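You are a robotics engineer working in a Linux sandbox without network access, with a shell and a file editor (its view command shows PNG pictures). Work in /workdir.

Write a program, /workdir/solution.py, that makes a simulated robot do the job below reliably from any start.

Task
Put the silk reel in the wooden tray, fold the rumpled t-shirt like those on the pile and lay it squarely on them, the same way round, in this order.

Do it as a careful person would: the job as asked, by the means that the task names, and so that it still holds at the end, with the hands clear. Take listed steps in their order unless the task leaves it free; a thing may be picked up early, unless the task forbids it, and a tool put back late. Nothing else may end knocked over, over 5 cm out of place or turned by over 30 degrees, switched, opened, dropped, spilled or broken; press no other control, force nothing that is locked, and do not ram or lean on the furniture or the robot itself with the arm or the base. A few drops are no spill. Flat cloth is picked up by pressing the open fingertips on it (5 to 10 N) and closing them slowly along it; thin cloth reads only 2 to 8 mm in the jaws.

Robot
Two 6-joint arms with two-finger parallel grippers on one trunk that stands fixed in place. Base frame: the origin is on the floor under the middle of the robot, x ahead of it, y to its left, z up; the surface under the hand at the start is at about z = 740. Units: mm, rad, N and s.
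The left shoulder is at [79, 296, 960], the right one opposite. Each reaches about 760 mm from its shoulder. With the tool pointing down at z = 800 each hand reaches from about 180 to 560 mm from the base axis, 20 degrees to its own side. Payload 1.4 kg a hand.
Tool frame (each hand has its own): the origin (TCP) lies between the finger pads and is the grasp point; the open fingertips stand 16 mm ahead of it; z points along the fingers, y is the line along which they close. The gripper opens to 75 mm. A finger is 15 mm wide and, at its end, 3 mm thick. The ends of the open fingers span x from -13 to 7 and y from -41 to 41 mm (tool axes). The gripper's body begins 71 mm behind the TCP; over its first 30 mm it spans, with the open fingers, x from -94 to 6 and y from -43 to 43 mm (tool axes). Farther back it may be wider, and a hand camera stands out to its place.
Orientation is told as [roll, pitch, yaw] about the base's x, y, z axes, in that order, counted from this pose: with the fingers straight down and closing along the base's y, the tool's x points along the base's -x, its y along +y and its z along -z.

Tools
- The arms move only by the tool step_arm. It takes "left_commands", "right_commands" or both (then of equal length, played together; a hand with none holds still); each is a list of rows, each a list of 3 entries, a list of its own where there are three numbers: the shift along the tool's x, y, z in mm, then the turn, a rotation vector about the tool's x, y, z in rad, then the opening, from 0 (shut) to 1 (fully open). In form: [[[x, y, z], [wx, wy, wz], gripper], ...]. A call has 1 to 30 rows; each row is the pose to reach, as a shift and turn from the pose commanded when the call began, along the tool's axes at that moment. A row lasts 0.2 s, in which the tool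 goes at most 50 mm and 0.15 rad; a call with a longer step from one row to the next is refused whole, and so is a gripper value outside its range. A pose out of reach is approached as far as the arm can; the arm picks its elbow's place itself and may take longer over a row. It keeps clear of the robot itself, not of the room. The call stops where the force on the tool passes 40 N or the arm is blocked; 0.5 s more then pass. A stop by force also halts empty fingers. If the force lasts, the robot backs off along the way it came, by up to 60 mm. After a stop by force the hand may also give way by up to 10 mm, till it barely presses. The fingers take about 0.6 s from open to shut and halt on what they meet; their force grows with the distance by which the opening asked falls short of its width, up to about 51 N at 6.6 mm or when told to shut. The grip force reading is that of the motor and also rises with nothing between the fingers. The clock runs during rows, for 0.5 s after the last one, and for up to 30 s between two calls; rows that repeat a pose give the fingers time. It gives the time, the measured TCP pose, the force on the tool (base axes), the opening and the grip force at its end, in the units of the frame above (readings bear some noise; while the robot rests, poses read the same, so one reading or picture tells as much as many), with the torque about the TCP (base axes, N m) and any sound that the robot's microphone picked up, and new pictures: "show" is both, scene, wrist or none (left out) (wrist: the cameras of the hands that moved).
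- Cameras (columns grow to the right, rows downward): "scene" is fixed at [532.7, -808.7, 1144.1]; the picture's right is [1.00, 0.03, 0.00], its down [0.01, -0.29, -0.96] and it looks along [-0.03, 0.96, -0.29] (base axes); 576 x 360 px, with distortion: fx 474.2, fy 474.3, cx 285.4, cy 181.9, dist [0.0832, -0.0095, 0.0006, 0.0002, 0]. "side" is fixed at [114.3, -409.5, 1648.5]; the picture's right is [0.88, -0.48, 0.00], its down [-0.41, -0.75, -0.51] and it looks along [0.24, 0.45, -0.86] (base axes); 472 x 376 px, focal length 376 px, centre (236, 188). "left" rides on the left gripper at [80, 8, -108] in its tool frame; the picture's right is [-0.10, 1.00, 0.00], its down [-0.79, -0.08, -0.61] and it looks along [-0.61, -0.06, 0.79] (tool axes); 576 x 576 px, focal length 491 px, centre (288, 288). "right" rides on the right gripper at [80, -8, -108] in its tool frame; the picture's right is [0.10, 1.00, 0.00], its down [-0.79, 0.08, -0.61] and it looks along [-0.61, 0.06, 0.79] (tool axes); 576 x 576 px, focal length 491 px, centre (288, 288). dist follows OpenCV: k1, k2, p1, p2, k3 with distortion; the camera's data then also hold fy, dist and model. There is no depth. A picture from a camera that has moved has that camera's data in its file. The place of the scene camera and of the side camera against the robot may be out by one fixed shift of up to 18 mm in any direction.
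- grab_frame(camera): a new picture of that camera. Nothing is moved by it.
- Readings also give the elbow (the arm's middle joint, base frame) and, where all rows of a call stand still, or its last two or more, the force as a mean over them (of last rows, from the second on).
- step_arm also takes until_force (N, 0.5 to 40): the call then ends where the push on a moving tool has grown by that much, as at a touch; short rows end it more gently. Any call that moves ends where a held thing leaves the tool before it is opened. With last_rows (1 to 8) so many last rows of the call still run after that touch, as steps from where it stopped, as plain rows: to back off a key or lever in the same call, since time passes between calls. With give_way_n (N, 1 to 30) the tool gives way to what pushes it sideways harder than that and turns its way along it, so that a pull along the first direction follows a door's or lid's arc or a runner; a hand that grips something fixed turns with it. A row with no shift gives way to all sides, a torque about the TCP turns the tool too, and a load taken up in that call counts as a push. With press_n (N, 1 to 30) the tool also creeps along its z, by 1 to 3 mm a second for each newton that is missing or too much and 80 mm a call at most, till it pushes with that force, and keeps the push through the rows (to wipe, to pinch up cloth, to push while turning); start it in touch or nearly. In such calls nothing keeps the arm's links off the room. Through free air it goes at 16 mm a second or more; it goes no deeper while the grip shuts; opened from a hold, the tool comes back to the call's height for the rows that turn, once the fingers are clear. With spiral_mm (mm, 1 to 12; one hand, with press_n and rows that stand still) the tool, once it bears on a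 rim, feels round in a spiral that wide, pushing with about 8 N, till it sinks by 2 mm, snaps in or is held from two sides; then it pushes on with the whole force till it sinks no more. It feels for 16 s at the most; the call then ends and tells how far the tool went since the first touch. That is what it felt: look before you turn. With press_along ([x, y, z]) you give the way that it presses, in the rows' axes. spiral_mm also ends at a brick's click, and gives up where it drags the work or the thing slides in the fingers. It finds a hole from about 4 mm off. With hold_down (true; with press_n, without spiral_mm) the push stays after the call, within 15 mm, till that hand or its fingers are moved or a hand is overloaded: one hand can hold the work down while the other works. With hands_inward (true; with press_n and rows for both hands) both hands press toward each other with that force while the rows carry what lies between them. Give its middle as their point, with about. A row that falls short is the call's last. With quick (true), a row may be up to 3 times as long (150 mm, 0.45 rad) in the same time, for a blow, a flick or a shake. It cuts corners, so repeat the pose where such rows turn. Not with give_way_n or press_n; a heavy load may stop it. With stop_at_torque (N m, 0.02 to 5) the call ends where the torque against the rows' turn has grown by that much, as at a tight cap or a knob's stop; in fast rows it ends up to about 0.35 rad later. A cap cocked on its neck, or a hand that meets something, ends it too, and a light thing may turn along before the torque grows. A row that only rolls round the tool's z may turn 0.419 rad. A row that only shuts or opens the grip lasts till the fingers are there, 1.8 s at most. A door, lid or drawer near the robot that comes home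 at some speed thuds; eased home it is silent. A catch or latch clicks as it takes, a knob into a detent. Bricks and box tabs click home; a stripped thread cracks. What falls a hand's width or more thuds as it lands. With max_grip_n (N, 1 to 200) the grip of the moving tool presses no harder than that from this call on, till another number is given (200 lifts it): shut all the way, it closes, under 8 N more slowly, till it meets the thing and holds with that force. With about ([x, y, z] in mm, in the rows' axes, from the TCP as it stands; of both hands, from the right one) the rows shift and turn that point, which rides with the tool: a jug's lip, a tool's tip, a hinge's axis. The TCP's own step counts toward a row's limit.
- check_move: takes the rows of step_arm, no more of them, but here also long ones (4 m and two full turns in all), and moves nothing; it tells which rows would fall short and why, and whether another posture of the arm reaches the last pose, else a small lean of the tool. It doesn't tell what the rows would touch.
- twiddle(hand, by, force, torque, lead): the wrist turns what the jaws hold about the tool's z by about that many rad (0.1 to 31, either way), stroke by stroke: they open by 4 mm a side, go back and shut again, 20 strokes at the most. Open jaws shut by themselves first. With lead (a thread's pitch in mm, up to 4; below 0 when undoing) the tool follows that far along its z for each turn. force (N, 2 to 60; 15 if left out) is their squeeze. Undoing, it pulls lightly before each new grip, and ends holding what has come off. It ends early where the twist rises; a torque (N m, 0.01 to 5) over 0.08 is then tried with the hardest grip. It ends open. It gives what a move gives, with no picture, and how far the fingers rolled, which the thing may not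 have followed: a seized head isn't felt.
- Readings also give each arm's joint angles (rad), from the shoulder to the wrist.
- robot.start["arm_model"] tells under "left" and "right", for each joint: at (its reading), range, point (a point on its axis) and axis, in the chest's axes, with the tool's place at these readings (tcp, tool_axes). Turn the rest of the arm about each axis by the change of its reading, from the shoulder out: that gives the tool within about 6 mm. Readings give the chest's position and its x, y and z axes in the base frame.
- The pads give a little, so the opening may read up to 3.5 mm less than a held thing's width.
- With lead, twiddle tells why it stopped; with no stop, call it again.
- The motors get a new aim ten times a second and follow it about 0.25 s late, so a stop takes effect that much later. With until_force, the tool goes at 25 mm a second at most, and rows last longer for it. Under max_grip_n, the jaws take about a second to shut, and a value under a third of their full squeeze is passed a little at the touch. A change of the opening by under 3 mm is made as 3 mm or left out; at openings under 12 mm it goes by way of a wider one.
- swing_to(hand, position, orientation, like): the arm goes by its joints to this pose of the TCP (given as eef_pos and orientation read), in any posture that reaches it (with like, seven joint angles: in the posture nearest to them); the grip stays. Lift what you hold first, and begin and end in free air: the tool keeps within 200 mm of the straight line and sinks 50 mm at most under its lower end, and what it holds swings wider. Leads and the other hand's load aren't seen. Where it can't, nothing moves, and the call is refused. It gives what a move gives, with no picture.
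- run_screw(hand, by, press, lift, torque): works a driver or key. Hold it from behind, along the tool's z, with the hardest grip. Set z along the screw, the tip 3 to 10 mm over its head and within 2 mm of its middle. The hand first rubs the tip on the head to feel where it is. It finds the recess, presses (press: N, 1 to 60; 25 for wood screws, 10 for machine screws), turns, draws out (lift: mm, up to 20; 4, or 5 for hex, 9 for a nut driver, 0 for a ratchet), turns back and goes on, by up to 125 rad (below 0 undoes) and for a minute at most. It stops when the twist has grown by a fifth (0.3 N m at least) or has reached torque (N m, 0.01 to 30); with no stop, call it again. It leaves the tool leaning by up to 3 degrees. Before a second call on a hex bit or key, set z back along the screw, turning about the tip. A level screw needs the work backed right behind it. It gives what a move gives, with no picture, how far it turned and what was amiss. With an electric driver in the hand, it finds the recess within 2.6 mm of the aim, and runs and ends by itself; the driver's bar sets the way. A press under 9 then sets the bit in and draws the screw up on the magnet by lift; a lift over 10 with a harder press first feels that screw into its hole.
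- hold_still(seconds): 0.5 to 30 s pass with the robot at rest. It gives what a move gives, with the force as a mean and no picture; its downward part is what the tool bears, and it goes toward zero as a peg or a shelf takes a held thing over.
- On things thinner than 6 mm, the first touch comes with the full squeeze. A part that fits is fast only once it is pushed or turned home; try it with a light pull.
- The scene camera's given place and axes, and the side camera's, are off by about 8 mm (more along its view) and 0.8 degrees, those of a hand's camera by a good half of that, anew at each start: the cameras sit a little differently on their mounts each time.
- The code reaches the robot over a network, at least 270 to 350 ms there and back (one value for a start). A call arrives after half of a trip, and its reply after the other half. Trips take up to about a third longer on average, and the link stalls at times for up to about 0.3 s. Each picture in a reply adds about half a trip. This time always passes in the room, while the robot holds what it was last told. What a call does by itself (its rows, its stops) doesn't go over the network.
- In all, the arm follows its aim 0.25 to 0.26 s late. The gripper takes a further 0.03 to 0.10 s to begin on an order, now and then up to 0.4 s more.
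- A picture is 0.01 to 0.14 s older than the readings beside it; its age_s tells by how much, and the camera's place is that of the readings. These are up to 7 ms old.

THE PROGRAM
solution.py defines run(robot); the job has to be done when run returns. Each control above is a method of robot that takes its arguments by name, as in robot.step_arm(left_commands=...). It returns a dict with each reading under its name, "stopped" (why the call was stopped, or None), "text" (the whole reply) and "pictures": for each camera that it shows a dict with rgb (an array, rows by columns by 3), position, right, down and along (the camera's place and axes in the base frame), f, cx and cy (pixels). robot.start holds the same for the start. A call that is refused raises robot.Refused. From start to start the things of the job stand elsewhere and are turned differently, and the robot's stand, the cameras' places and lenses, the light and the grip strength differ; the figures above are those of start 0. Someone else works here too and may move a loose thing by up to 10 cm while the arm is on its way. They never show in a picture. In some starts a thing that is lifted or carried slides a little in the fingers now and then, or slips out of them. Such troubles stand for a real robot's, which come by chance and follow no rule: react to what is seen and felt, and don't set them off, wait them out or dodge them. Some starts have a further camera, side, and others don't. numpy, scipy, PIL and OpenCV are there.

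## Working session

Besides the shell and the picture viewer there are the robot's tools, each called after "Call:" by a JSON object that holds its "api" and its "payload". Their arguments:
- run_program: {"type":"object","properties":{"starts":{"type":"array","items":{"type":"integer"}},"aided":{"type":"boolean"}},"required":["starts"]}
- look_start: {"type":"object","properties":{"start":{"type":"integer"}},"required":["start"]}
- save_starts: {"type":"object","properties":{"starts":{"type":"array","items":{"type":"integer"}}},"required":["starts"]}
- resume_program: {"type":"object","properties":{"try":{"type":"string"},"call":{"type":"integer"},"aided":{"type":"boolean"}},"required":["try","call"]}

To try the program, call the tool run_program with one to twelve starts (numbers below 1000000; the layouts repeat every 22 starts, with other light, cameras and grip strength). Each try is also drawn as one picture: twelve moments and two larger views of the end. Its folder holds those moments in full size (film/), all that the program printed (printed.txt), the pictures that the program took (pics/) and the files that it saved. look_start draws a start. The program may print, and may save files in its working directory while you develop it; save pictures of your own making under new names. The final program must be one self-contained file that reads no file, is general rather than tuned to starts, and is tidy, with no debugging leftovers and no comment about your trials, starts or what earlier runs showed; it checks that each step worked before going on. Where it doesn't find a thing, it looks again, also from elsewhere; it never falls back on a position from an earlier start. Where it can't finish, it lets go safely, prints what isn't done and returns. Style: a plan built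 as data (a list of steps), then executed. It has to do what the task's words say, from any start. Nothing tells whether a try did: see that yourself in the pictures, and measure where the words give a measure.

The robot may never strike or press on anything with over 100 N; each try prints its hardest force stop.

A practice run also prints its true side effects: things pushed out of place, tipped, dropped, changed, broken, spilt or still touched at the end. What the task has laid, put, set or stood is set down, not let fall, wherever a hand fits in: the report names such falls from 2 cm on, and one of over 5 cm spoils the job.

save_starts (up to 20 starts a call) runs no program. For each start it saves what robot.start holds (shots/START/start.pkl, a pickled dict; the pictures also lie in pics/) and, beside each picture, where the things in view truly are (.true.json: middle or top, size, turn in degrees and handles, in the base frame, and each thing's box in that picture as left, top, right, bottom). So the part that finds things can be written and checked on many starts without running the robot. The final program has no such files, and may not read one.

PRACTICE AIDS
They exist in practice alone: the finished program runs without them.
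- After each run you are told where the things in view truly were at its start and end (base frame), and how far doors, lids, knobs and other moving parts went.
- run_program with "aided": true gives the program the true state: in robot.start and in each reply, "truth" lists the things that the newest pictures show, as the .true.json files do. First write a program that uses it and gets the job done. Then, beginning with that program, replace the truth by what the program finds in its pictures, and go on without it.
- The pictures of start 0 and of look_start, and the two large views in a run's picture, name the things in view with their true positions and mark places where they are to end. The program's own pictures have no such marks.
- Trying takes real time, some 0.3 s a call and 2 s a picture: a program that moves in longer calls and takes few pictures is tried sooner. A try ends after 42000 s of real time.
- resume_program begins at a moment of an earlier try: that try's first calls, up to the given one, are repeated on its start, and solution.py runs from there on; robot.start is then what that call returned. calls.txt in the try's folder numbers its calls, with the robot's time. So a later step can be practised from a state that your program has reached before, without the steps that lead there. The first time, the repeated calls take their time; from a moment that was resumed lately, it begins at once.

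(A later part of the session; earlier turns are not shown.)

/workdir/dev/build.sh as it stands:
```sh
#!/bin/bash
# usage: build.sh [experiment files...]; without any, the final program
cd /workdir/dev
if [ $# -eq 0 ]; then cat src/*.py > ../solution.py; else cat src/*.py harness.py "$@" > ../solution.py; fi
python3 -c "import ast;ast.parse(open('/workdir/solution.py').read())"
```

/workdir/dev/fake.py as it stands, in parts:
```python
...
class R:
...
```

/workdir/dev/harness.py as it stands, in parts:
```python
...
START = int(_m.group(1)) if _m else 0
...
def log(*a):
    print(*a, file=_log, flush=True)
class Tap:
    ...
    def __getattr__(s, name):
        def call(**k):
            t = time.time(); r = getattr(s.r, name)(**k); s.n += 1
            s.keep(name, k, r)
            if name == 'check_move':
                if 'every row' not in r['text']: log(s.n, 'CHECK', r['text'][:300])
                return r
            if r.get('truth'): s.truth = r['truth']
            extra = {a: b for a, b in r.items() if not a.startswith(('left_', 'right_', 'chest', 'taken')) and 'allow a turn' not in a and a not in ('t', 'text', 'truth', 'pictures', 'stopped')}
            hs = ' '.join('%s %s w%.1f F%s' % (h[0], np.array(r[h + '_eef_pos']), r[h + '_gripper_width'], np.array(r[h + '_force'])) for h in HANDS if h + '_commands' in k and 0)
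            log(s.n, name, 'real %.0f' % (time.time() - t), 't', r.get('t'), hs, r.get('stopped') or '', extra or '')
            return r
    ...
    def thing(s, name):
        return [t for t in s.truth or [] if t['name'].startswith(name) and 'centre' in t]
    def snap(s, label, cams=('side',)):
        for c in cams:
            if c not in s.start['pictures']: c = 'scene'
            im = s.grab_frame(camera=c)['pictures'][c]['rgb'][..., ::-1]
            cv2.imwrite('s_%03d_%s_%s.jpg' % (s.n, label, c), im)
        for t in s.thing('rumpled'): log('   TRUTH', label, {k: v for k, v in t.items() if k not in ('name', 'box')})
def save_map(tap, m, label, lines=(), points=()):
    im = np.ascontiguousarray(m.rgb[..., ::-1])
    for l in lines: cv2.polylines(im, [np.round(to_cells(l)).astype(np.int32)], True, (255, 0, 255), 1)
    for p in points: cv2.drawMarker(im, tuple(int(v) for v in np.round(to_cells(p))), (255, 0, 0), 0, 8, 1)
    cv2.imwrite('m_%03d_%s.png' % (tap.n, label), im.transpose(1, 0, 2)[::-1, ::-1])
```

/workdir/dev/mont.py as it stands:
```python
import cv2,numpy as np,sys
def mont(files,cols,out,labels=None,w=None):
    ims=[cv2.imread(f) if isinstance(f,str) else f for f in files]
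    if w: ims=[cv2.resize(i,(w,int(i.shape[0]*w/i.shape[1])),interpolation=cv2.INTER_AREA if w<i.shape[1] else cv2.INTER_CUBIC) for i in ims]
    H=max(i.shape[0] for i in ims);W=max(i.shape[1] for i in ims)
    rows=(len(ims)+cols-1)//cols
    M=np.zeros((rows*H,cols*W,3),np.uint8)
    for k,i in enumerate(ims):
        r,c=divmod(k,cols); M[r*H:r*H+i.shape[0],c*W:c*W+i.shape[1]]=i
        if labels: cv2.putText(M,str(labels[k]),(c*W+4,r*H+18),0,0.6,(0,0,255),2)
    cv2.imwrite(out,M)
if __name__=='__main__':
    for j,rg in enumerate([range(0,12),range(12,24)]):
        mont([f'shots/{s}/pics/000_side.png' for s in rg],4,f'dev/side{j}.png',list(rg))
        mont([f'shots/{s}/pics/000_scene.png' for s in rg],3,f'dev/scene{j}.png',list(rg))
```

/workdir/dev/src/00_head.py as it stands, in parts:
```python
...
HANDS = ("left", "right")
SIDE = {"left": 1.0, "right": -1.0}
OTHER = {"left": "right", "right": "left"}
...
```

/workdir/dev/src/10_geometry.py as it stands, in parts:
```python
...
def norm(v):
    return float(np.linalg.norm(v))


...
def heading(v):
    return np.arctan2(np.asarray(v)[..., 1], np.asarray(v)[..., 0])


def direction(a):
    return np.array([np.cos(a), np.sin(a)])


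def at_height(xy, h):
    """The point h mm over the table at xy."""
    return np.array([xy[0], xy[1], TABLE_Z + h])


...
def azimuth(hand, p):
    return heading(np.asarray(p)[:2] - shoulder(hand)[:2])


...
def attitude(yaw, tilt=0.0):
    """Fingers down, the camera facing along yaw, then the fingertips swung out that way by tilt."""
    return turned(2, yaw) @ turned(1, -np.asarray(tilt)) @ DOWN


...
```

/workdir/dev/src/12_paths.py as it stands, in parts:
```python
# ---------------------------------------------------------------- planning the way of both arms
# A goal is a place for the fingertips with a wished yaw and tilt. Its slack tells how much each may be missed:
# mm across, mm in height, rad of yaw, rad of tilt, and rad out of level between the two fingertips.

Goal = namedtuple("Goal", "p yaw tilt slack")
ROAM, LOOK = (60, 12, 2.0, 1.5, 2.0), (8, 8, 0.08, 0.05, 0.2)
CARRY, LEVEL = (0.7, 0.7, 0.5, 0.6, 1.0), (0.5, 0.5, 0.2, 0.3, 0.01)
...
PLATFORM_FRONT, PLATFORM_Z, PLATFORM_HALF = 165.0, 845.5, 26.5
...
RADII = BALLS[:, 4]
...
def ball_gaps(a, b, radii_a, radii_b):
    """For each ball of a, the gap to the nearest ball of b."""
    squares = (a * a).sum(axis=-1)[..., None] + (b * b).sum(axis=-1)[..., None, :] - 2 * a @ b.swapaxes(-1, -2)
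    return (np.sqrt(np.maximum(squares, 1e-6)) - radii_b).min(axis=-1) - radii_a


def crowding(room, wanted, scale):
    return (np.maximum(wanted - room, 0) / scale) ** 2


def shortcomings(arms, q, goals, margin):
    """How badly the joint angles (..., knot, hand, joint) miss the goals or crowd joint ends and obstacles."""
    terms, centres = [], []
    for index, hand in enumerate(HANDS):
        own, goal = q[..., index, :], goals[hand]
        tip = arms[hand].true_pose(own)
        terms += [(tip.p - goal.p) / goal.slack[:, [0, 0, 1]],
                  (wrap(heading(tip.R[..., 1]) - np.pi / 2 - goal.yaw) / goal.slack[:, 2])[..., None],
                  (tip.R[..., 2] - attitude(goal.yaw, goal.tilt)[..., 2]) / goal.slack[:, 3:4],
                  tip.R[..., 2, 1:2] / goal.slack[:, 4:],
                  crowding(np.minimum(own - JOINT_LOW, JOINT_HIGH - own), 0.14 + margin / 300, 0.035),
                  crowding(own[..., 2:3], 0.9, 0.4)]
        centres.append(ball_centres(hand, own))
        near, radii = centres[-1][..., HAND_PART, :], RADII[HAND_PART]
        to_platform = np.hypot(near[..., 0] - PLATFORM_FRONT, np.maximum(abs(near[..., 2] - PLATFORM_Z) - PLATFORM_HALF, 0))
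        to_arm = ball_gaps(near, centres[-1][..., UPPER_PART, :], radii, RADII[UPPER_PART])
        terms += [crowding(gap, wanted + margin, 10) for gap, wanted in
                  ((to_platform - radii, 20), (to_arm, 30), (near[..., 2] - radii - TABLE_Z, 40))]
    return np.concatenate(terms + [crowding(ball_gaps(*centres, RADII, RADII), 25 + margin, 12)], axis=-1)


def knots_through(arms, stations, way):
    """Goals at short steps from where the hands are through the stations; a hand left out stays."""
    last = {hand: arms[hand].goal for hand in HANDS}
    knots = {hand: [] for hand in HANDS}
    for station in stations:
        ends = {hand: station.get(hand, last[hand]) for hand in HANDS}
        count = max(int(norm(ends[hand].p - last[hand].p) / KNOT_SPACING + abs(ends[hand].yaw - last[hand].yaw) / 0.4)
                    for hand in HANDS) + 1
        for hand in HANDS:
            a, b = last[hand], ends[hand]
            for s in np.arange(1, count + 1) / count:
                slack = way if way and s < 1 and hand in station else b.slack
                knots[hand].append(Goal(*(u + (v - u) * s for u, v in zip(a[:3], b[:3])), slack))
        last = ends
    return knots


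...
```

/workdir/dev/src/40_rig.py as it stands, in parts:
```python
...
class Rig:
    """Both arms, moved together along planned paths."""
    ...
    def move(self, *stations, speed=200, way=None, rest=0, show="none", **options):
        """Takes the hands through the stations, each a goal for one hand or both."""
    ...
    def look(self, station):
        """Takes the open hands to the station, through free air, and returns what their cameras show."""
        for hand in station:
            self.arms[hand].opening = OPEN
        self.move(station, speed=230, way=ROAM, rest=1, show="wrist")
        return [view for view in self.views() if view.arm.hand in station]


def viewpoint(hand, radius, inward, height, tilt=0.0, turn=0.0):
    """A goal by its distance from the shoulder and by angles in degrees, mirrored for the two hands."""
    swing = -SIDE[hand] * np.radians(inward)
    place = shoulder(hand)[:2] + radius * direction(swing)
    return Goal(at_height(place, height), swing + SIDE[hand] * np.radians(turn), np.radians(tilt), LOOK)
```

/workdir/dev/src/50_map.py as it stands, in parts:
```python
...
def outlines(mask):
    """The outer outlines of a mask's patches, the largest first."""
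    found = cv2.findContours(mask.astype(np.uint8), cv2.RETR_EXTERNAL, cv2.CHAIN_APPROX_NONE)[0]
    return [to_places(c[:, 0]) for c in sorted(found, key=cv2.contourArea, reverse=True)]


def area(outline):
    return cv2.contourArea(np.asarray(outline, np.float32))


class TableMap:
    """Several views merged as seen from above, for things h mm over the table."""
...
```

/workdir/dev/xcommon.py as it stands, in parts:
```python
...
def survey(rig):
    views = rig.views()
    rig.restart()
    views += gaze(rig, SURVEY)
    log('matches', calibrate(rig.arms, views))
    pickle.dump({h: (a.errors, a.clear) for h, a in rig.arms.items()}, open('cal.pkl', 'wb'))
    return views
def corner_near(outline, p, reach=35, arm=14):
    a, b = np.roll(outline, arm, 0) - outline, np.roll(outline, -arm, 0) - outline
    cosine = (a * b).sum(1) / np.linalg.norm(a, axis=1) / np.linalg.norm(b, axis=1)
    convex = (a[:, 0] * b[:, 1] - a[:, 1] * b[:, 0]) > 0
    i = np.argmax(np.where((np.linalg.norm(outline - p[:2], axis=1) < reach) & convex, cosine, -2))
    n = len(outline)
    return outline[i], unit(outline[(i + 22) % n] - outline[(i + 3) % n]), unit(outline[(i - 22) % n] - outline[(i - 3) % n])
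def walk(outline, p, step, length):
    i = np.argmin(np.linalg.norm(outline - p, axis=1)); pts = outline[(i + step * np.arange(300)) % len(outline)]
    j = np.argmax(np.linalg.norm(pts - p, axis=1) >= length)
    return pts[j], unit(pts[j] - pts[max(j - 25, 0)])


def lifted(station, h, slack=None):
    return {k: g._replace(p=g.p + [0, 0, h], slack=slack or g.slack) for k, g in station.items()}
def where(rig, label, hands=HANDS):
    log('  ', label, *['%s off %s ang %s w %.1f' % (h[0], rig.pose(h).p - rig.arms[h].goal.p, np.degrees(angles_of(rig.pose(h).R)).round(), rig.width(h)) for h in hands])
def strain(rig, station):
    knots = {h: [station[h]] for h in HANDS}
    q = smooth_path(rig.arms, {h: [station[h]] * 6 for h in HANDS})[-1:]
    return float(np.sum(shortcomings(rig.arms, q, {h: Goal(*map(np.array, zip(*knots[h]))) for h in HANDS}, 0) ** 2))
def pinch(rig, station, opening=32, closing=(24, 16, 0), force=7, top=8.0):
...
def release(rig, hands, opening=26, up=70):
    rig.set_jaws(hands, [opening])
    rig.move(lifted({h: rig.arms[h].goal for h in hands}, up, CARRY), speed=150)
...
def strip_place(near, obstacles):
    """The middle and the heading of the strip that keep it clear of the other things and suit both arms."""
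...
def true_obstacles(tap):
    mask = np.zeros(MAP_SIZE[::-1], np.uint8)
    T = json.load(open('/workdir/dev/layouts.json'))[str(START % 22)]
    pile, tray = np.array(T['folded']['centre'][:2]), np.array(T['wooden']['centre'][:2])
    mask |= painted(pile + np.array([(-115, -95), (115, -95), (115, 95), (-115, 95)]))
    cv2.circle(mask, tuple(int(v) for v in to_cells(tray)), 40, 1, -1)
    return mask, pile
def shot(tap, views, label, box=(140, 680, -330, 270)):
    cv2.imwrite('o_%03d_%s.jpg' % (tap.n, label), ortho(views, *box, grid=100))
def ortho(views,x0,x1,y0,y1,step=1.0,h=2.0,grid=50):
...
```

View /workdir/start0/pics/000_scene.png

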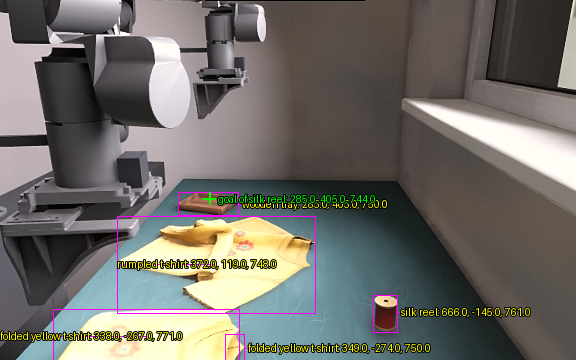

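View /workdir/dev/t.png

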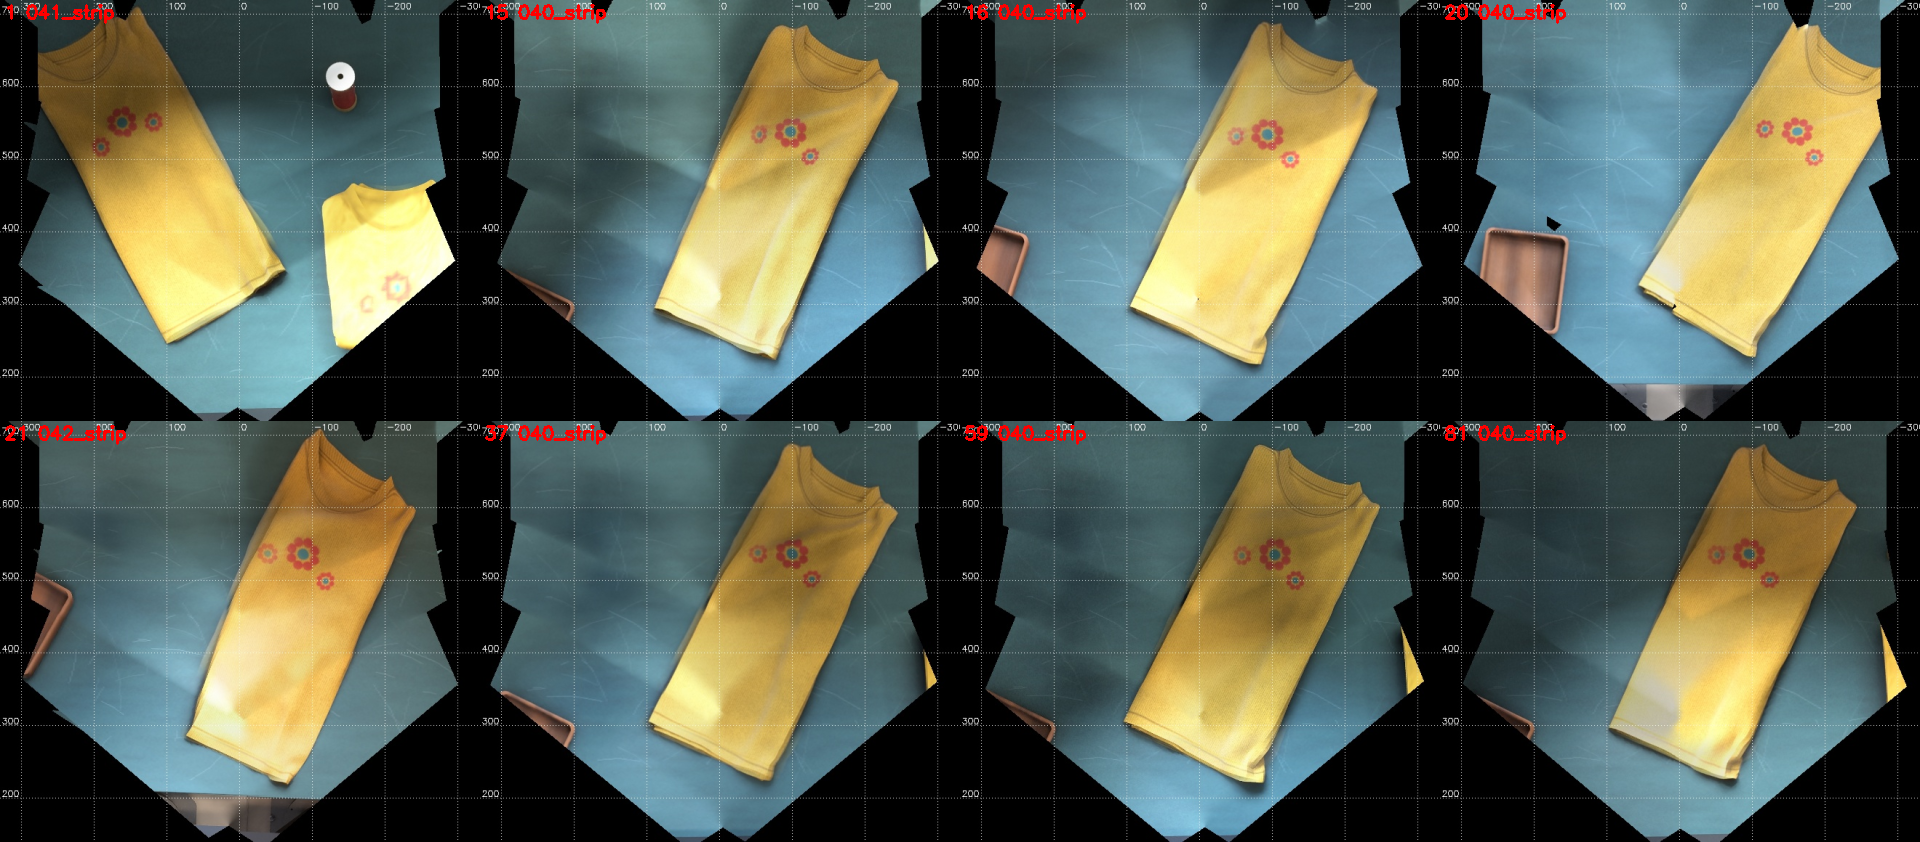

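```bash
cd /workdir/dev && python3 - <<'E'
import glob
from mont import mont
f=[];l=[]
for s in (15,37):
    for p in ('s_*half*','s_*over*','s_*laid*','o_*end*'):
        g=sorted(glob.glob(f'/workdir/runs/010_start{s}/'+p));f+=g[:1];l+=[f'{s} {p}']*len(g[:1])
mont(f,4,'t.png',l,480)
E
```

```text
(no output)
```

View /workdir/dev/t.png

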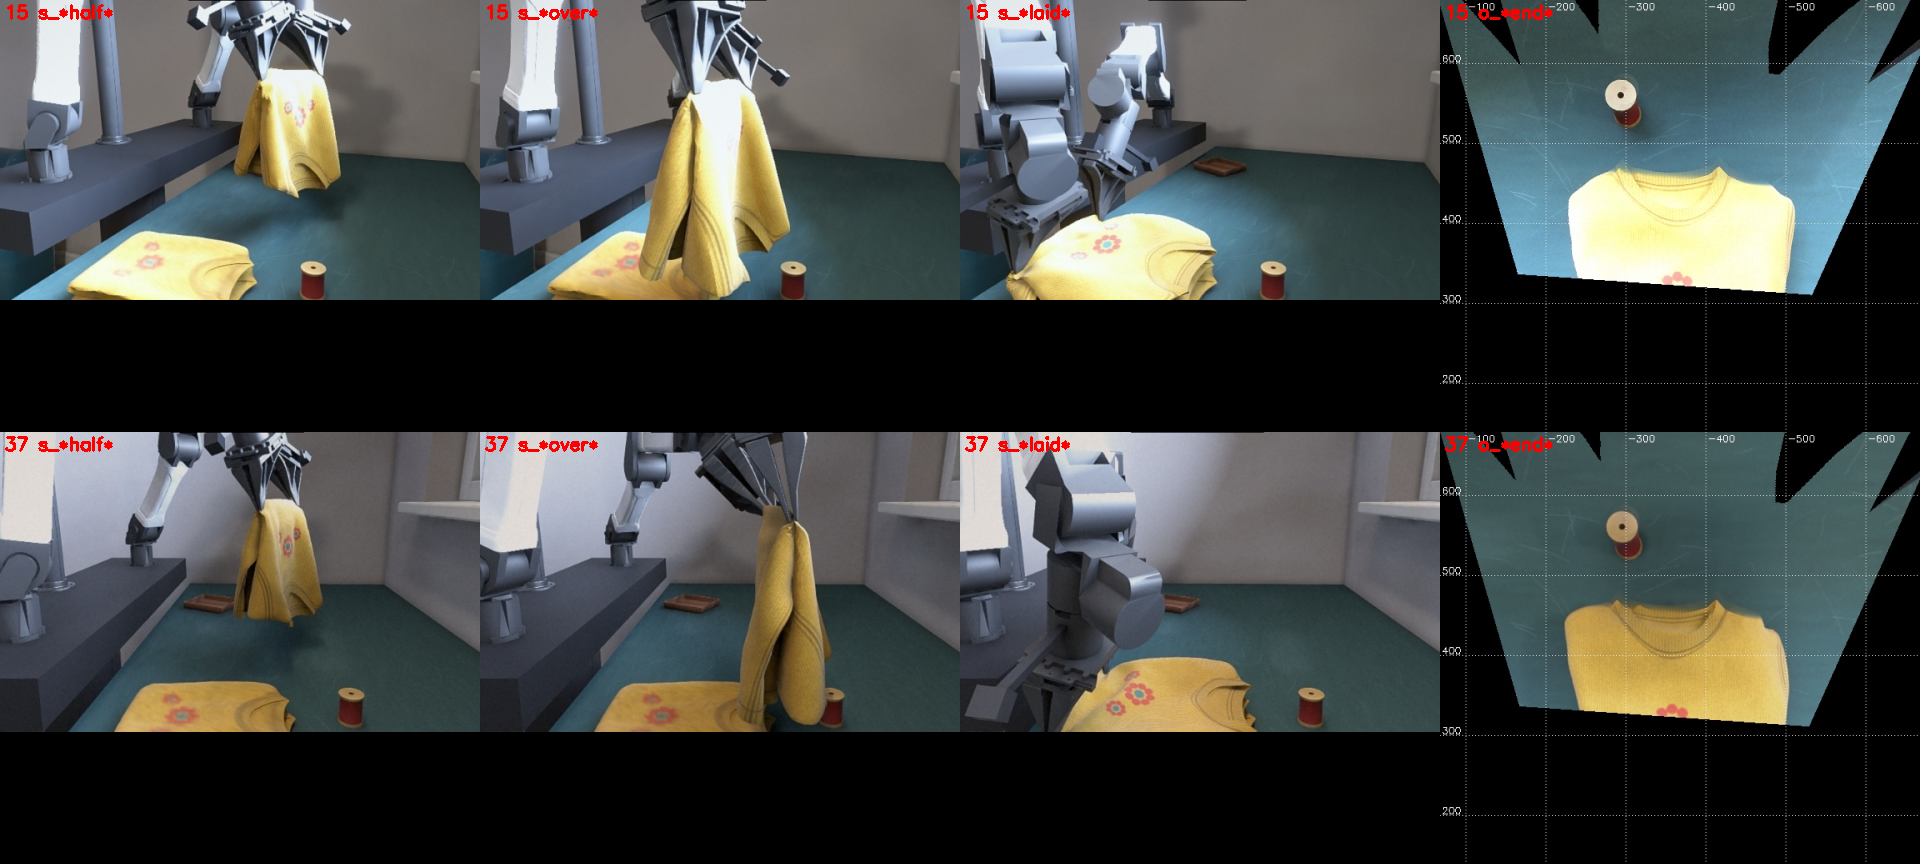

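```bash
cd /workdir/dev && python3 - <<'E'
import re
s=open('src/12_paths.py').read()
s=s.replace('''# A goal is a place for the fingertips with a wished yaw and tilt. Its slack tells how much each may be missed:
# mm across, mm in height, rad of yaw, rad of tilt, and rad out of level between the two fingertips.

Goal = namedtuple("Goal", "p yaw tilt slack")''','''# A goal is a place for the fingertips with a wished yaw, tilt and roll (the left fingertip higher than the right).
# Its slack tells how much each may be missed: mm across, mm in height, and rad of yaw, tilt and roll.

Goal = namedtuple("Goal", "p yaw tilt slack roll", defaults=(0.0,))''')
s=s.replace("tip.R[..., 2, 1:2] / goal.slack[:, 4:],","((tip.R[..., 2, 1] - goal.roll) / goal.slack[:, 4])[..., None],")
s=s.replace('''        to_platform = np.hypot(near[..., 0] - PLATFORM_FRONT, np.maximum(abs(near[..., 2] - PLATFORM_Z) - PLATFORM_HALF, 0))
''','''        ahead, beside = near[..., 0] - PLATFORM_FRONT, abs(near[..., 2] - PLATFORM_Z) - PLATFORM_HALF
        to_platform = np.hypot(np.maximum(ahead, 0), np.maximum(beside, 0)) + np.minimum(np.maximum(ahead, beside), 0)
''')
s=s.replace('''    return np.concatenate(terms + [crowding(ball_gaps(*centres, RADII, RADII), 25 + margin, 12)], axis=-1)''','''    apart = 40 + margin + 0.4 * np.maximum(*(goals[hand].slack[:, :1] for hand in HANDS))
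    return np.concatenate(terms + [crowding(ball_gaps(*centres, RADII, RADII), apart, 10)], axis=-1)''')
s=s.replace("knots[hand].append(Goal(*(u + (v - u) * s for u, v in zip(a[:3], b[:3])), slack))","knots[hand].append(Goal(*(u + (v - u) * s for u, v in zip(a[:3], b[:3])), slack, b.roll))")
open('src/12_paths.py','w').write(s)
E
cat >> xcommon.py <<'E'
def watch(hand, xy, h=210, tilt=-18, level=0, turn=0):
    """A goal from which the camera has the place in the clear middle of its picture."""
    yaw = azimuth(hand, xy) + SIDE[hand] * np.radians(turn); R = attitude(yaw, np.radians(tilt))
    camera, ray = R @ [82, 0, -124], R @ [-0.468, 0, 0.899]
    spot = camera + ray * (h - level + camera[2]) / -ray[2]
    return Goal(at_height(np.asarray(xy) - spot[:2], h), yaw, np.radians(tilt), LOOK)
def extent(out, origin, angle):
    L = (out - origin) @ np.array([direction(angle), direction(angle + np.pi / 2)]).T
    lo, hi = L[:, 0].min(), L[:, 0].max()
    return L, 'a %.0f..%.0f ' % (lo, hi) + ' '.join('[%.0f %.0f]' % (s.min(), s.max()) for s in (L[np.abs(L[:, 0] - a) < 5, 1] for a in np.linspace(lo + 25, hi - 50, 4)))
def make_strip(tap, rig, span=372, pu=102, th=180, tu=130, closing=(24, 16, 0)):
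    T = tap.thing('rumpled')[0]; c = np.array(T['own_corners'])
    obstacles, pile = true_obstacles(tap)
    views = survey(rig); m = TableMap(views)
    out = min(outlines(m.cloth)[:2], key=lambda o: norm(o.mean(0) - T['centre'][:2]))
    tipc, e1, e2 = corner_near(out, c[2])
    edge, _ = walk(out, tipc, 1 if e1[0] > e2[0] else -1, 192 - (pu - 92) * 1.1)
    axis = heading(edge - tipc) - np.radians(57.7)
    p, hem, seam = corner_near(out, c[1])
    if hem[0] > seam[0]: hem, seam = seam, hem
    top, low = Goal(at_height(edge - 18 * direction(axis), 0), axis, 0, LEVEL), Goal(at_height(p + (156 - pu) * hem + 35 * seam, 0), heading(seam), 0, LEVEL)
    save_map(tap, m, 'start', [out], [top.p, low.p])
    costs = {near: strain(rig, {near: low, OTHER[near]: top}) for near in HANDS}; log('points', top.p, low.p, costs)
    near = 'left' if costs['left'] < costs['right'] + 3 else 'right'; far = OTHER[near]
    middle, angle = strip_place(near, obstacles); along, across = direction(angle), direction(angle + np.pi / 2)
    def line(u, h, s=span): return {far: Goal(at_height(middle + s / 2 * along + u * across, h), angle, 0, CARRY), near: Goal(at_height(middle - s / 2 * along + u * across, h), angle, 0, CARRY)}
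    station = {near: low, far: top}
    pinch(rig, station, 32, closing)
    rig.move(lifted(station, 110, CARRY), line(-20, 270, span - 20), line(-50, 375), rest=2, speed=160); where(rig, 'hang')
    rig.move(line(-90, 350), line(-50, 295), line(tu - 60 - (180 - th) * .5, 235), line(tu, th), speed=120); where(rig, 'turn')
    rig.move(line(min(tu - 50, 70), min(th, 175)), line(-20, 90), line(-80, 28), line(-96, 8), speed=120); where(rig, 'down')
    release(rig, HANDS)
    return middle, angle, pile
def cloth_near(tap, views, place, label, h=8):
    shot(tap, views, label, (int(place[0]) - 270, int(place[0]) + 270, int(place[1]) - 270, int(place[1]) + 270))
    m = TableMap(views, h)
    return m, min([o for o in outlines(m.cloth) if area(o) > 15000], key=lambda o: norm(o.mean(0) - place))
E
cat > exp9.py <<'E'
# fold height, fold speed, hem lead, kind, opening, roll, inset, force
VARIANTS = {15: (170, 200, 0, 'along', 32, 5, 0, 7), 37: (150, 200, 0, 'along', 44, 5, 0, 9), 59: (190, 200, 0, 'along', 44, 10, 0, 9), 81: (170, 120, 0, 'along', 44, 0, 28, 12),
            103: (130, 200, 0, 'across', 44, 10, 8, 9), 125: (170, 200, 0, 'across', 44, 0, 28, 12), 147: (205, 230, 0, 'across', 44, 20, 4, 9),
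            3: (170, 200, 0, 'along', 44, 5, 0, 9), 0: (170, 200, 0, 'along', 44, 5, 8, 9), 9: (180, 200, 0, 'across', 36, 10, 6, 9), 21: (160, 200, 0, 'along', 44, 10, 0, 9)}
def run(robot):
    tap = Tap(robot); rig = Rig(tap); fh, fs, lead, kind, opening, roll, inset, force = VARIANTS[START]; log(VARIANTS[START])
    middle, angle, pile = make_strip(tap, rig); along, across = direction(angle), direction(angle + np.pi / 2)
    far = 'right' if angle < 0 else 'left'
    views = rig.look({far: watch(far, middle + 130 * along, tilt=0), OTHER[far]: watch(OTHER[far], middle - 130 * along, tilt=-10)})
    m, out = cloth_near(tap, views, middle, 'strip'); L, text = extent(out, middle, angle); log('strip', text)
    hem = np.median(L[(L[:, 0] < L[:, 0].min() + 25) & (np.abs(L[:, 1]) < 60), 0])
    a = (L[:, 0].max() + hem) / 2 + lead; sel = L[np.abs(L[:, 0] - a) < 12, 1]
    w = sel.max() - sel.min() - 24; c0 = middle + a * along + (sel.max() + sel.min()) / 2 * across
    def bar(c, t, h, s=CARRY, w=w): return {k: Goal(at_height(c + SIDE[k] * w / 2 * direction(t + np.pi / 2), h), t - SIDE[k] * np.pi / 2, .2, s) for k in HANDS}
    pinch(rig, bar(c0, angle, 0, LEVEL), 38, top=14)
    s0 = 70
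    rig.move(*[bar(c0 + (s0 + s) * along, angle, h, w=w + 4) for s, h in ((-s0, 30), (0, fh), (-60, fh), (-140, min(fh, 140)))], speed=fs); tap.snap('mid', ('scene',))
    rig.move(*[bar(c0 + (s0 + s) * along, angle, h, w=w + 4) for s, h in ((-215, 60), (-250, 16))], speed=120); where(rig, 'folded')
    release(rig, HANDS, 30)
    centre = c0 + (s0 - 140) * along
    views = rig.look({far: watch(far, centre + 70 * along - 50 * SIDE[OTHER[far]] * across, tilt=0), OTHER[far]: watch(OTHER[far], centre - 50 * along + 70 * SIDE[OTHER[far]] * across, tilt=0)})
    m, out = cloth_near(tap, views, centre, 'half', 10); L, text = extent(out, centre, angle); log('half', text); tap.snap('half', ('scene',))
    sel = L[np.abs(L[:, 0] - L[:, 0].max() + 70) < 12, 1]; edges = {'left': sel.max(), 'right': sel.min()}
    fold = np.median(L[(L[:, 0] < L[:, 0].min() + 25) & (np.abs(L[:, 1] - sum(edges.values()) / 2) < 60), 0])
    station = {}
    for k in HANDS:
        u = edges[k] - SIDE[k] * 14
        end = L[np.abs(L[:, 1] - u + SIDE[k] * 4) < 4, 0].max()
        if kind == 'along':
            station[k] = Goal(at_height(centre + (end - inset - 4) * along + u * across, 0), angle - SIDE[k] * np.pi / 2, .2, LEVEL, -SIDE[k] * np.radians(roll))
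        else:
            station[k] = Goal(at_height(centre + (end - 24) * along + (edges[k] - SIDE[k] * inset) * across, 0), angle, .2, LEVEL, -SIDE[k] * np.radians(roll))
        station[k].p[2] += opening / 2 * np.sin(np.radians(roll))
    save_map(tap, m, 'half', [out], [g.p for g in station.values()])
    pinch(rig, station, opening, (32, 24, 16, 0) if opening > 40 else (24, 16, 0), force, top=18)
    rel = {k: (station[k].p[:2] - centre) @ np.array([along, across]).T - [fold, sum(edges.values()) / 2] for k in HANDS}; log('held', rel)
    length = np.mean([r[0] for r in rel.values()])
    def hold(c, t, h): return {k: Goal(at_height(c + (rel[k][0] - length) * direction(t) + rel[k][1] * direction(t + np.pi / 2), h), station[k].yaw - angle + t, .2, CARRY) for k in HANDS}
    c1 = (station['left'].p + station['right'].p)[:2] / 2
    rig.move(hold(c1 - 10 * along, angle, 60), hold(c1 - 80 * along, angle, 170), hold(c1 - 120 * along, angle, length + 75), speed=120, rest=1); where(rig, 'hang'); tap.snap('hang', ('scene',))
    x0 = pile[0] - 114
    rig.move(hold(np.array([x0 + 5, pile[1]]), 0, length + 75), speed=150, rest=3); where(rig, 'over'); tap.snap('over', ('scene',))
    rig.move(*[hold(np.array([x0 + x, pile[1]]), 0, 42 + h) for x, h in ((5, length - 8), (.3 * length, .85 * length), (.7 * length, .55 * length), (.95 * length, .2 * length), (length, 14))], speed=100); where(rig, 'laid')
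    tap.snap('laid', ('scene',))
    release(rig, HANDS, 30)
    views = rig.look({'left': viewpoint('left', 300, 0, 240), 'right': watch('right', pile, 240, -18, 50)})
    cv2.imwrite('o_999_end.jpg', ortho(views[1:], int(pile[0]) - 200, int(pile[0]) + 200, int(pile[1]) - 200, int(pile[1]) + 200, h=52, grid=0)); tap.snap('end', ('scene', 'side'))
E
./build.sh xcommon.py exp9.py && for s in 15 0 9 21; do python3 fake.py $s 2>&1 | tail -3; tail -12 /tmp/dry_start$s/log.txt | cut -c1-200; done
```

```text
65 grab_frame real 0 t None   
   TRUTH over {'centre': [411.0, 54.0, 748.0], 'corners': [[447.0, 260.0, 742.0], [216.0, -26.0, 742.0], [456.0, -189.0, 743.0], [602.0, 97.0, 749.0]], 'top_z': 794.0, 'own_corners': [[331.0, 202.0, 7
67 step_arm real 0 t 0.0   {'arm_model': {'left': {'at': [0.54734, 0.28449, 0.0, 1.43239, 1.42052, 1.56242, 0.5428], 'range': [[-2.58309, 3.01942], [-1.53589, 2.05949], [0.0, 0.0], [0.03491, 3.05433],
   laid l off [ 2.5  0.8 -4.1] ang [-88.  56.] w 3.0 r off [ 3.3  1.9 -3.6] ang [91. 11.] w 3.0
68 grab_frame real 0 t None   
   TRUTH laid {'centre': [411.0, 54.0, 748.0], 'corners': [[447.0, 260.0, 742.0], [216.0, -26.0, 742.0], [456.0, -189.0, 743.0], [602.0, 97.0, 749.0]], 'top_z': 794.0, 'own_corners': [[331.0, 202.0, 7
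69 step_arm real 0 t 0.0   {'arm_model': {'left': {'at': [0.54734, 0.28449, 0.0, 1.43239, 1.42052, 1.56242, 0.5428], 'range': [[-2.58309, 3.01942], [-1.53589, 2.05949], [0.0, 0.0], [0.03491, 3.05433],
71 step_arm real 0 t 0.0   {'arm_model': {'left': {'at': [0.54734, 0.28449, 0.0, 1.43239, 1.42052, 1.56242, 0.5428], 'range': [[-2.58309, 3.01942], [-1.53589, 2.05949], [0.0, 0.0], [0.03491, 3.05433],
73 step_arm real 0 t 0.0   {'arm_model': {'left': {'at': [0.54734, 0.28449, 0.0, 1.43239, 1.42052, 1.56242, 0.5428], 'range': [[-2.58309, 3.01942], [-1.53589, 2.05949], [0.0, 0.0], [0.03491, 3.05433],
74 grab_frame real 0 t None   
75 grab_frame real 0 t None   
   TRUTH end {'centre': [411.0, 54.0, 748.0], 'corners': [[447.0, 260.0, 742.0], [216.0, -26.0, 742.0], [456.0, -189.0, 743.0], [602.0, 97.0, 749.0]], 'top_z': 794.0, 'own_corners': [[331.0, 202.0, 74
65 grab_frame real 0 t None   
   TRUTH over {'centre': [372.0, 119.0, 748.0], 'corners': [[418.0, 322.0, 742.0], [173.0, 49.0, 742.0], [404.0, -126.0, 743.0], [565.0, 151.0, 749.0]], 'top_z': 794.0, 'own_corners': [[300.0, 270.0, 
67 step_arm real 0 t 0.0   {'arm_model': {'left': {'at': [0.22323, 0.16284, 0.0, 1.46747, 1.50831, 1.56312, 0.22148], 'range': [[-2.58309, 3.01942], [-1.53589, 2.05949], [0.0, 0.0], [0.03491, 3.05433]
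   laid l off [ 2.3 -0.  -4.2] ang [-90.  26.] w 3.0 r off [ 2.9  2.2 -3.8] ang [91. 12.] w 3.0
68 grab_frame real 0 t None   
   TRUTH laid {'centre': [372.0, 119.0, 748.0], 'corners': [[418.0, 322.0, 742.0], [173.0, 49.0, 742.0], [404.0, -126.0, 743.0], [565.0, 151.0, 749.0]], 'top_z': 794.0, 'own_corners': [[300.0, 270.0, 
69 step_arm real 0 t 0.0   {'arm_model': {'left': {'at': [0.22323, 0.16284, 0.0, 1.46747, 1.50831, 1.56312, 0.22148], 'range': [[-2.58309, 3.01942], [-1.53589, 2.05949], [0.0, 0.0], [0.03491, 3.05433]
71 step_arm real 0 t 0.0   {'arm_model': {'left': {'at': [0.22323, 0.16284, 0.0, 1.46747, 1.50831, 1.56312, 0.22148], 'range': [[-2.58309, 3.01942], [-1.53589, 2.05949], [0.0, 0.0], [0.03491, 3.05433]
73 step_arm real 0 t 0.0   {'arm_model': {'left': {'at': [0.22323, 0.16284, 0.0, 1.46747, 1.50831, 1.56312, 0.22148], 'range': [[-2.58309, 3.01942], [-1.53589, 2.05949], [0.0, 0.0], [0.03491, 3.05433]
74 grab_frame real 0 t None   
75 grab_frame real 0 t None   
   TRUTH end {'centre': [372.0, 119.0, 748.0], 'corners': [[418.0, 322.0, 742.0], [173.0, 49.0, 742.0], [404.0, -126.0, 743.0], [565.0, 151.0, 749.0]], 'top_z': 794.0, 'own_corners': [[300.0, 270.0, 7
65 grab_frame real 0 t None   
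   TRUTH over {'centre': [365.0, -30.0, 748.0], 'corners': [[407.0, 175.0, 742.0], [167.0, -103.0, 742.0], [401.0, -274.0, 743.0], [557.0, 7.0, 749.0]], 'top_z': 794.0, 'own_corners': [[290.0, 121.0, 
67 step_arm real 0 t 0.0   {'arm_model': {'left': {'at': [0.59341, 0.36006, 0.0, 1.47794, 1.29783, 1.56364, 0.58661], 'range': [[-2.58309, 3.01942], [-1.53589, 2.05949], [0.0, 0.0], [0.03491, 3.05433]
   laid l off [ 1.8  0.6 -4.2] ang [ 1. 52.] w 3.0 r off [ 2.2  0.1 -4.2] ang [ 1. 15.] w 3.0
68 grab_frame real 0 t None   
   TRUTH laid {'centre': [365.0, -30.0, 748.0], 'corners': [[407.0, 175.0, 742.0], [167.0, -103.0, 742.0], [401.0, -274.0, 743.0], [557.0, 7.0, 749.0]], 'top_z': 794.0, 'own_corners': [[290.0, 121.0, 
69 step_arm real 0 t 0.0   {'arm_model': {'left': {'at': [0.59341, 0.36006, 0.0, 1.47794, 1.29783, 1.56364, 0.58661], 'range': [[-2.58309, 3.01942], [-1.53589, 2.05949], [0.0, 0.0], [0.03491, 3.05433]
71 step_arm real 0 t 0.0   {'arm_model': {'left': {'at': [0.59341, 0.36006, 0.0, 1.47794, 1.29783, 1.56364, 0.58661], 'range': [[-2.58309, 3.01942], [-1.53589, 2.05949], [0.0, 0.0], [0.03491, 3.05433]
73 step_arm real 0 t 0.0   {'arm_model': {'left': {'at': [0.59341, 0.36006, 0.0, 1.47794, 1.29783, 1.56364, 0.58661], 'range': [[-2.58309, 3.01942], [-1.53589, 2.05949], [0.0, 0.0], [0.03491, 3.05433]
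74 grab_frame real 0 t None   
75 grab_frame real 0 t None   
   TRUTH end {'centre': [365.0, -30.0, 748.0], 'corners': [[407.0, 175.0, 742.0], [167.0, -103.0, 742.0], [401.0, -274.0, 743.0], [557.0, 7.0, 749.0]], 'top_z': 794.0, 'own_corners': [[290.0, 121.0, 7
       [99.8,  1.3, 13. ],
       [99.8,  1.3, 13. ],
       [99.8,  1.3, 13. ]]))
46 step_arm real 0 t 0.0   {'arm_model': {'left': {'at': [0.75887, 0.28466, 0.0, 1.37549, 1.49261, 1.56591, 0.75276], 'range': [[-2.58309, 3.01942], [-1.53589, 2.05949], [0.0, 0.0], [0.03491, 3.05433]
   folded l off [-4.8 -0.4 -6.3] ang [-114.   12.] w 3.0 r off [-5.  -0.7 -4.6] ang [67.  1.] w 3.0
47 step_arm real 0 t 0.0   {'arm_model': {'left': {'at': [0.75887, 0.28466, 0.0, 1.37549, 1.49261, 1.56591, 0.75276], 'range': [[-2.58309, 3.01942], [-1.53589, 2.05949], [0.0, 0.0], [0.03491, 3.05433]
49 step_arm real 0 t 0.0   {'arm_model': {'left': {'at': [0.75887, 0.28466, 0.0, 1.37549, 1.49261, 1.56591, 0.75276], 'range': [[-2.58309, 3.01942], [-1.53589, 2.05949], [0.0, 0.0], [0.03491, 3.05433]
51 step_arm real 0 t 0.0   {'arm_model': {'left': {'at': [0.75887, 0.28466, 0.0, 1.37549, 1.49261, 1.56591, 0.75276], 'range': [[-2.58309, 3.01942], [-1.53589, 2.05949], [0.0, 0.0], [0.03491, 3.05433]
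half a -121..250 [-98 60] [-167 171] [-145 144] [-192 77]
52 grab_frame real 0 t None   
   TRUTH half {'centre': [491.0, -80.0, 748.0], 'corners': [[496.0, 129.0, 742.0], [310.0, -188.0, 742.0], [571.0, -314.0, 743.0], [674.0, -9.0, 749.0]], 'top_z': 794.0, 'own_corners': [[390.0, 54.0, 
54 step_arm real 0 t 0.0   {'arm_model': {'left': {'at': [0.75887, 0.28466, 0.0, 1.37549, 1.49261, 1.56591, 0.75276], 'range': [[-2.58309, 3.01942], [-1.53589, 2.05949], [0.0, 0.0], [0.03491, 3.05433]
56 step_arm real 0 t 0.0   {'arm_model': {'left': {'at': [0.75887, 0.28466, 0.0, 1.37549, 1.49261, 1.56591, 0.75276], 'range': [[-2.58309, 3.01942], [-1.53589, 2.05949], [0.0, 0.0], [0.03491, 3.05433]
   over l off [-2.8 -1.  -6.6] ang [-59.  54.] w 44.0 r off [ 1.5  0.7 -4.9] ang [58. 29.] w 44.0
58 step_arm real 0 t 0.0   {'arm_model': {'left': {'at': [0.75887, 0.28466, 0.0, 1.37549, 1.49261, 1.56591, 0.75276], 'range': [[-2.58309, 3.01942], [-1.53589, 2.05949], [0.0, 0.0], [0.03491, 3.05433]
```

```bash
cd /workdir/dev && python3 - <<'E'
s=open('harness.py').read()
s=s.replace("a not in ('t', 'text', 'truth', 'pictures', 'stopped')","a not in ('t', 'text', 'truth', 'pictures', 'stopped', 'arm_model', 'stops so far')")
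s=s.replace("{k: v for k, v in t.items() if k not in ('name', 'box')})","re.sub(r'\\.0|[ \\']', '', str({k: v for k, v in t.items() if k not in ('name', 'box')})))")
open('harness.py','w').write(s)
E
./build.sh xcommon.py exp9.py
```

```text
(no output)
```

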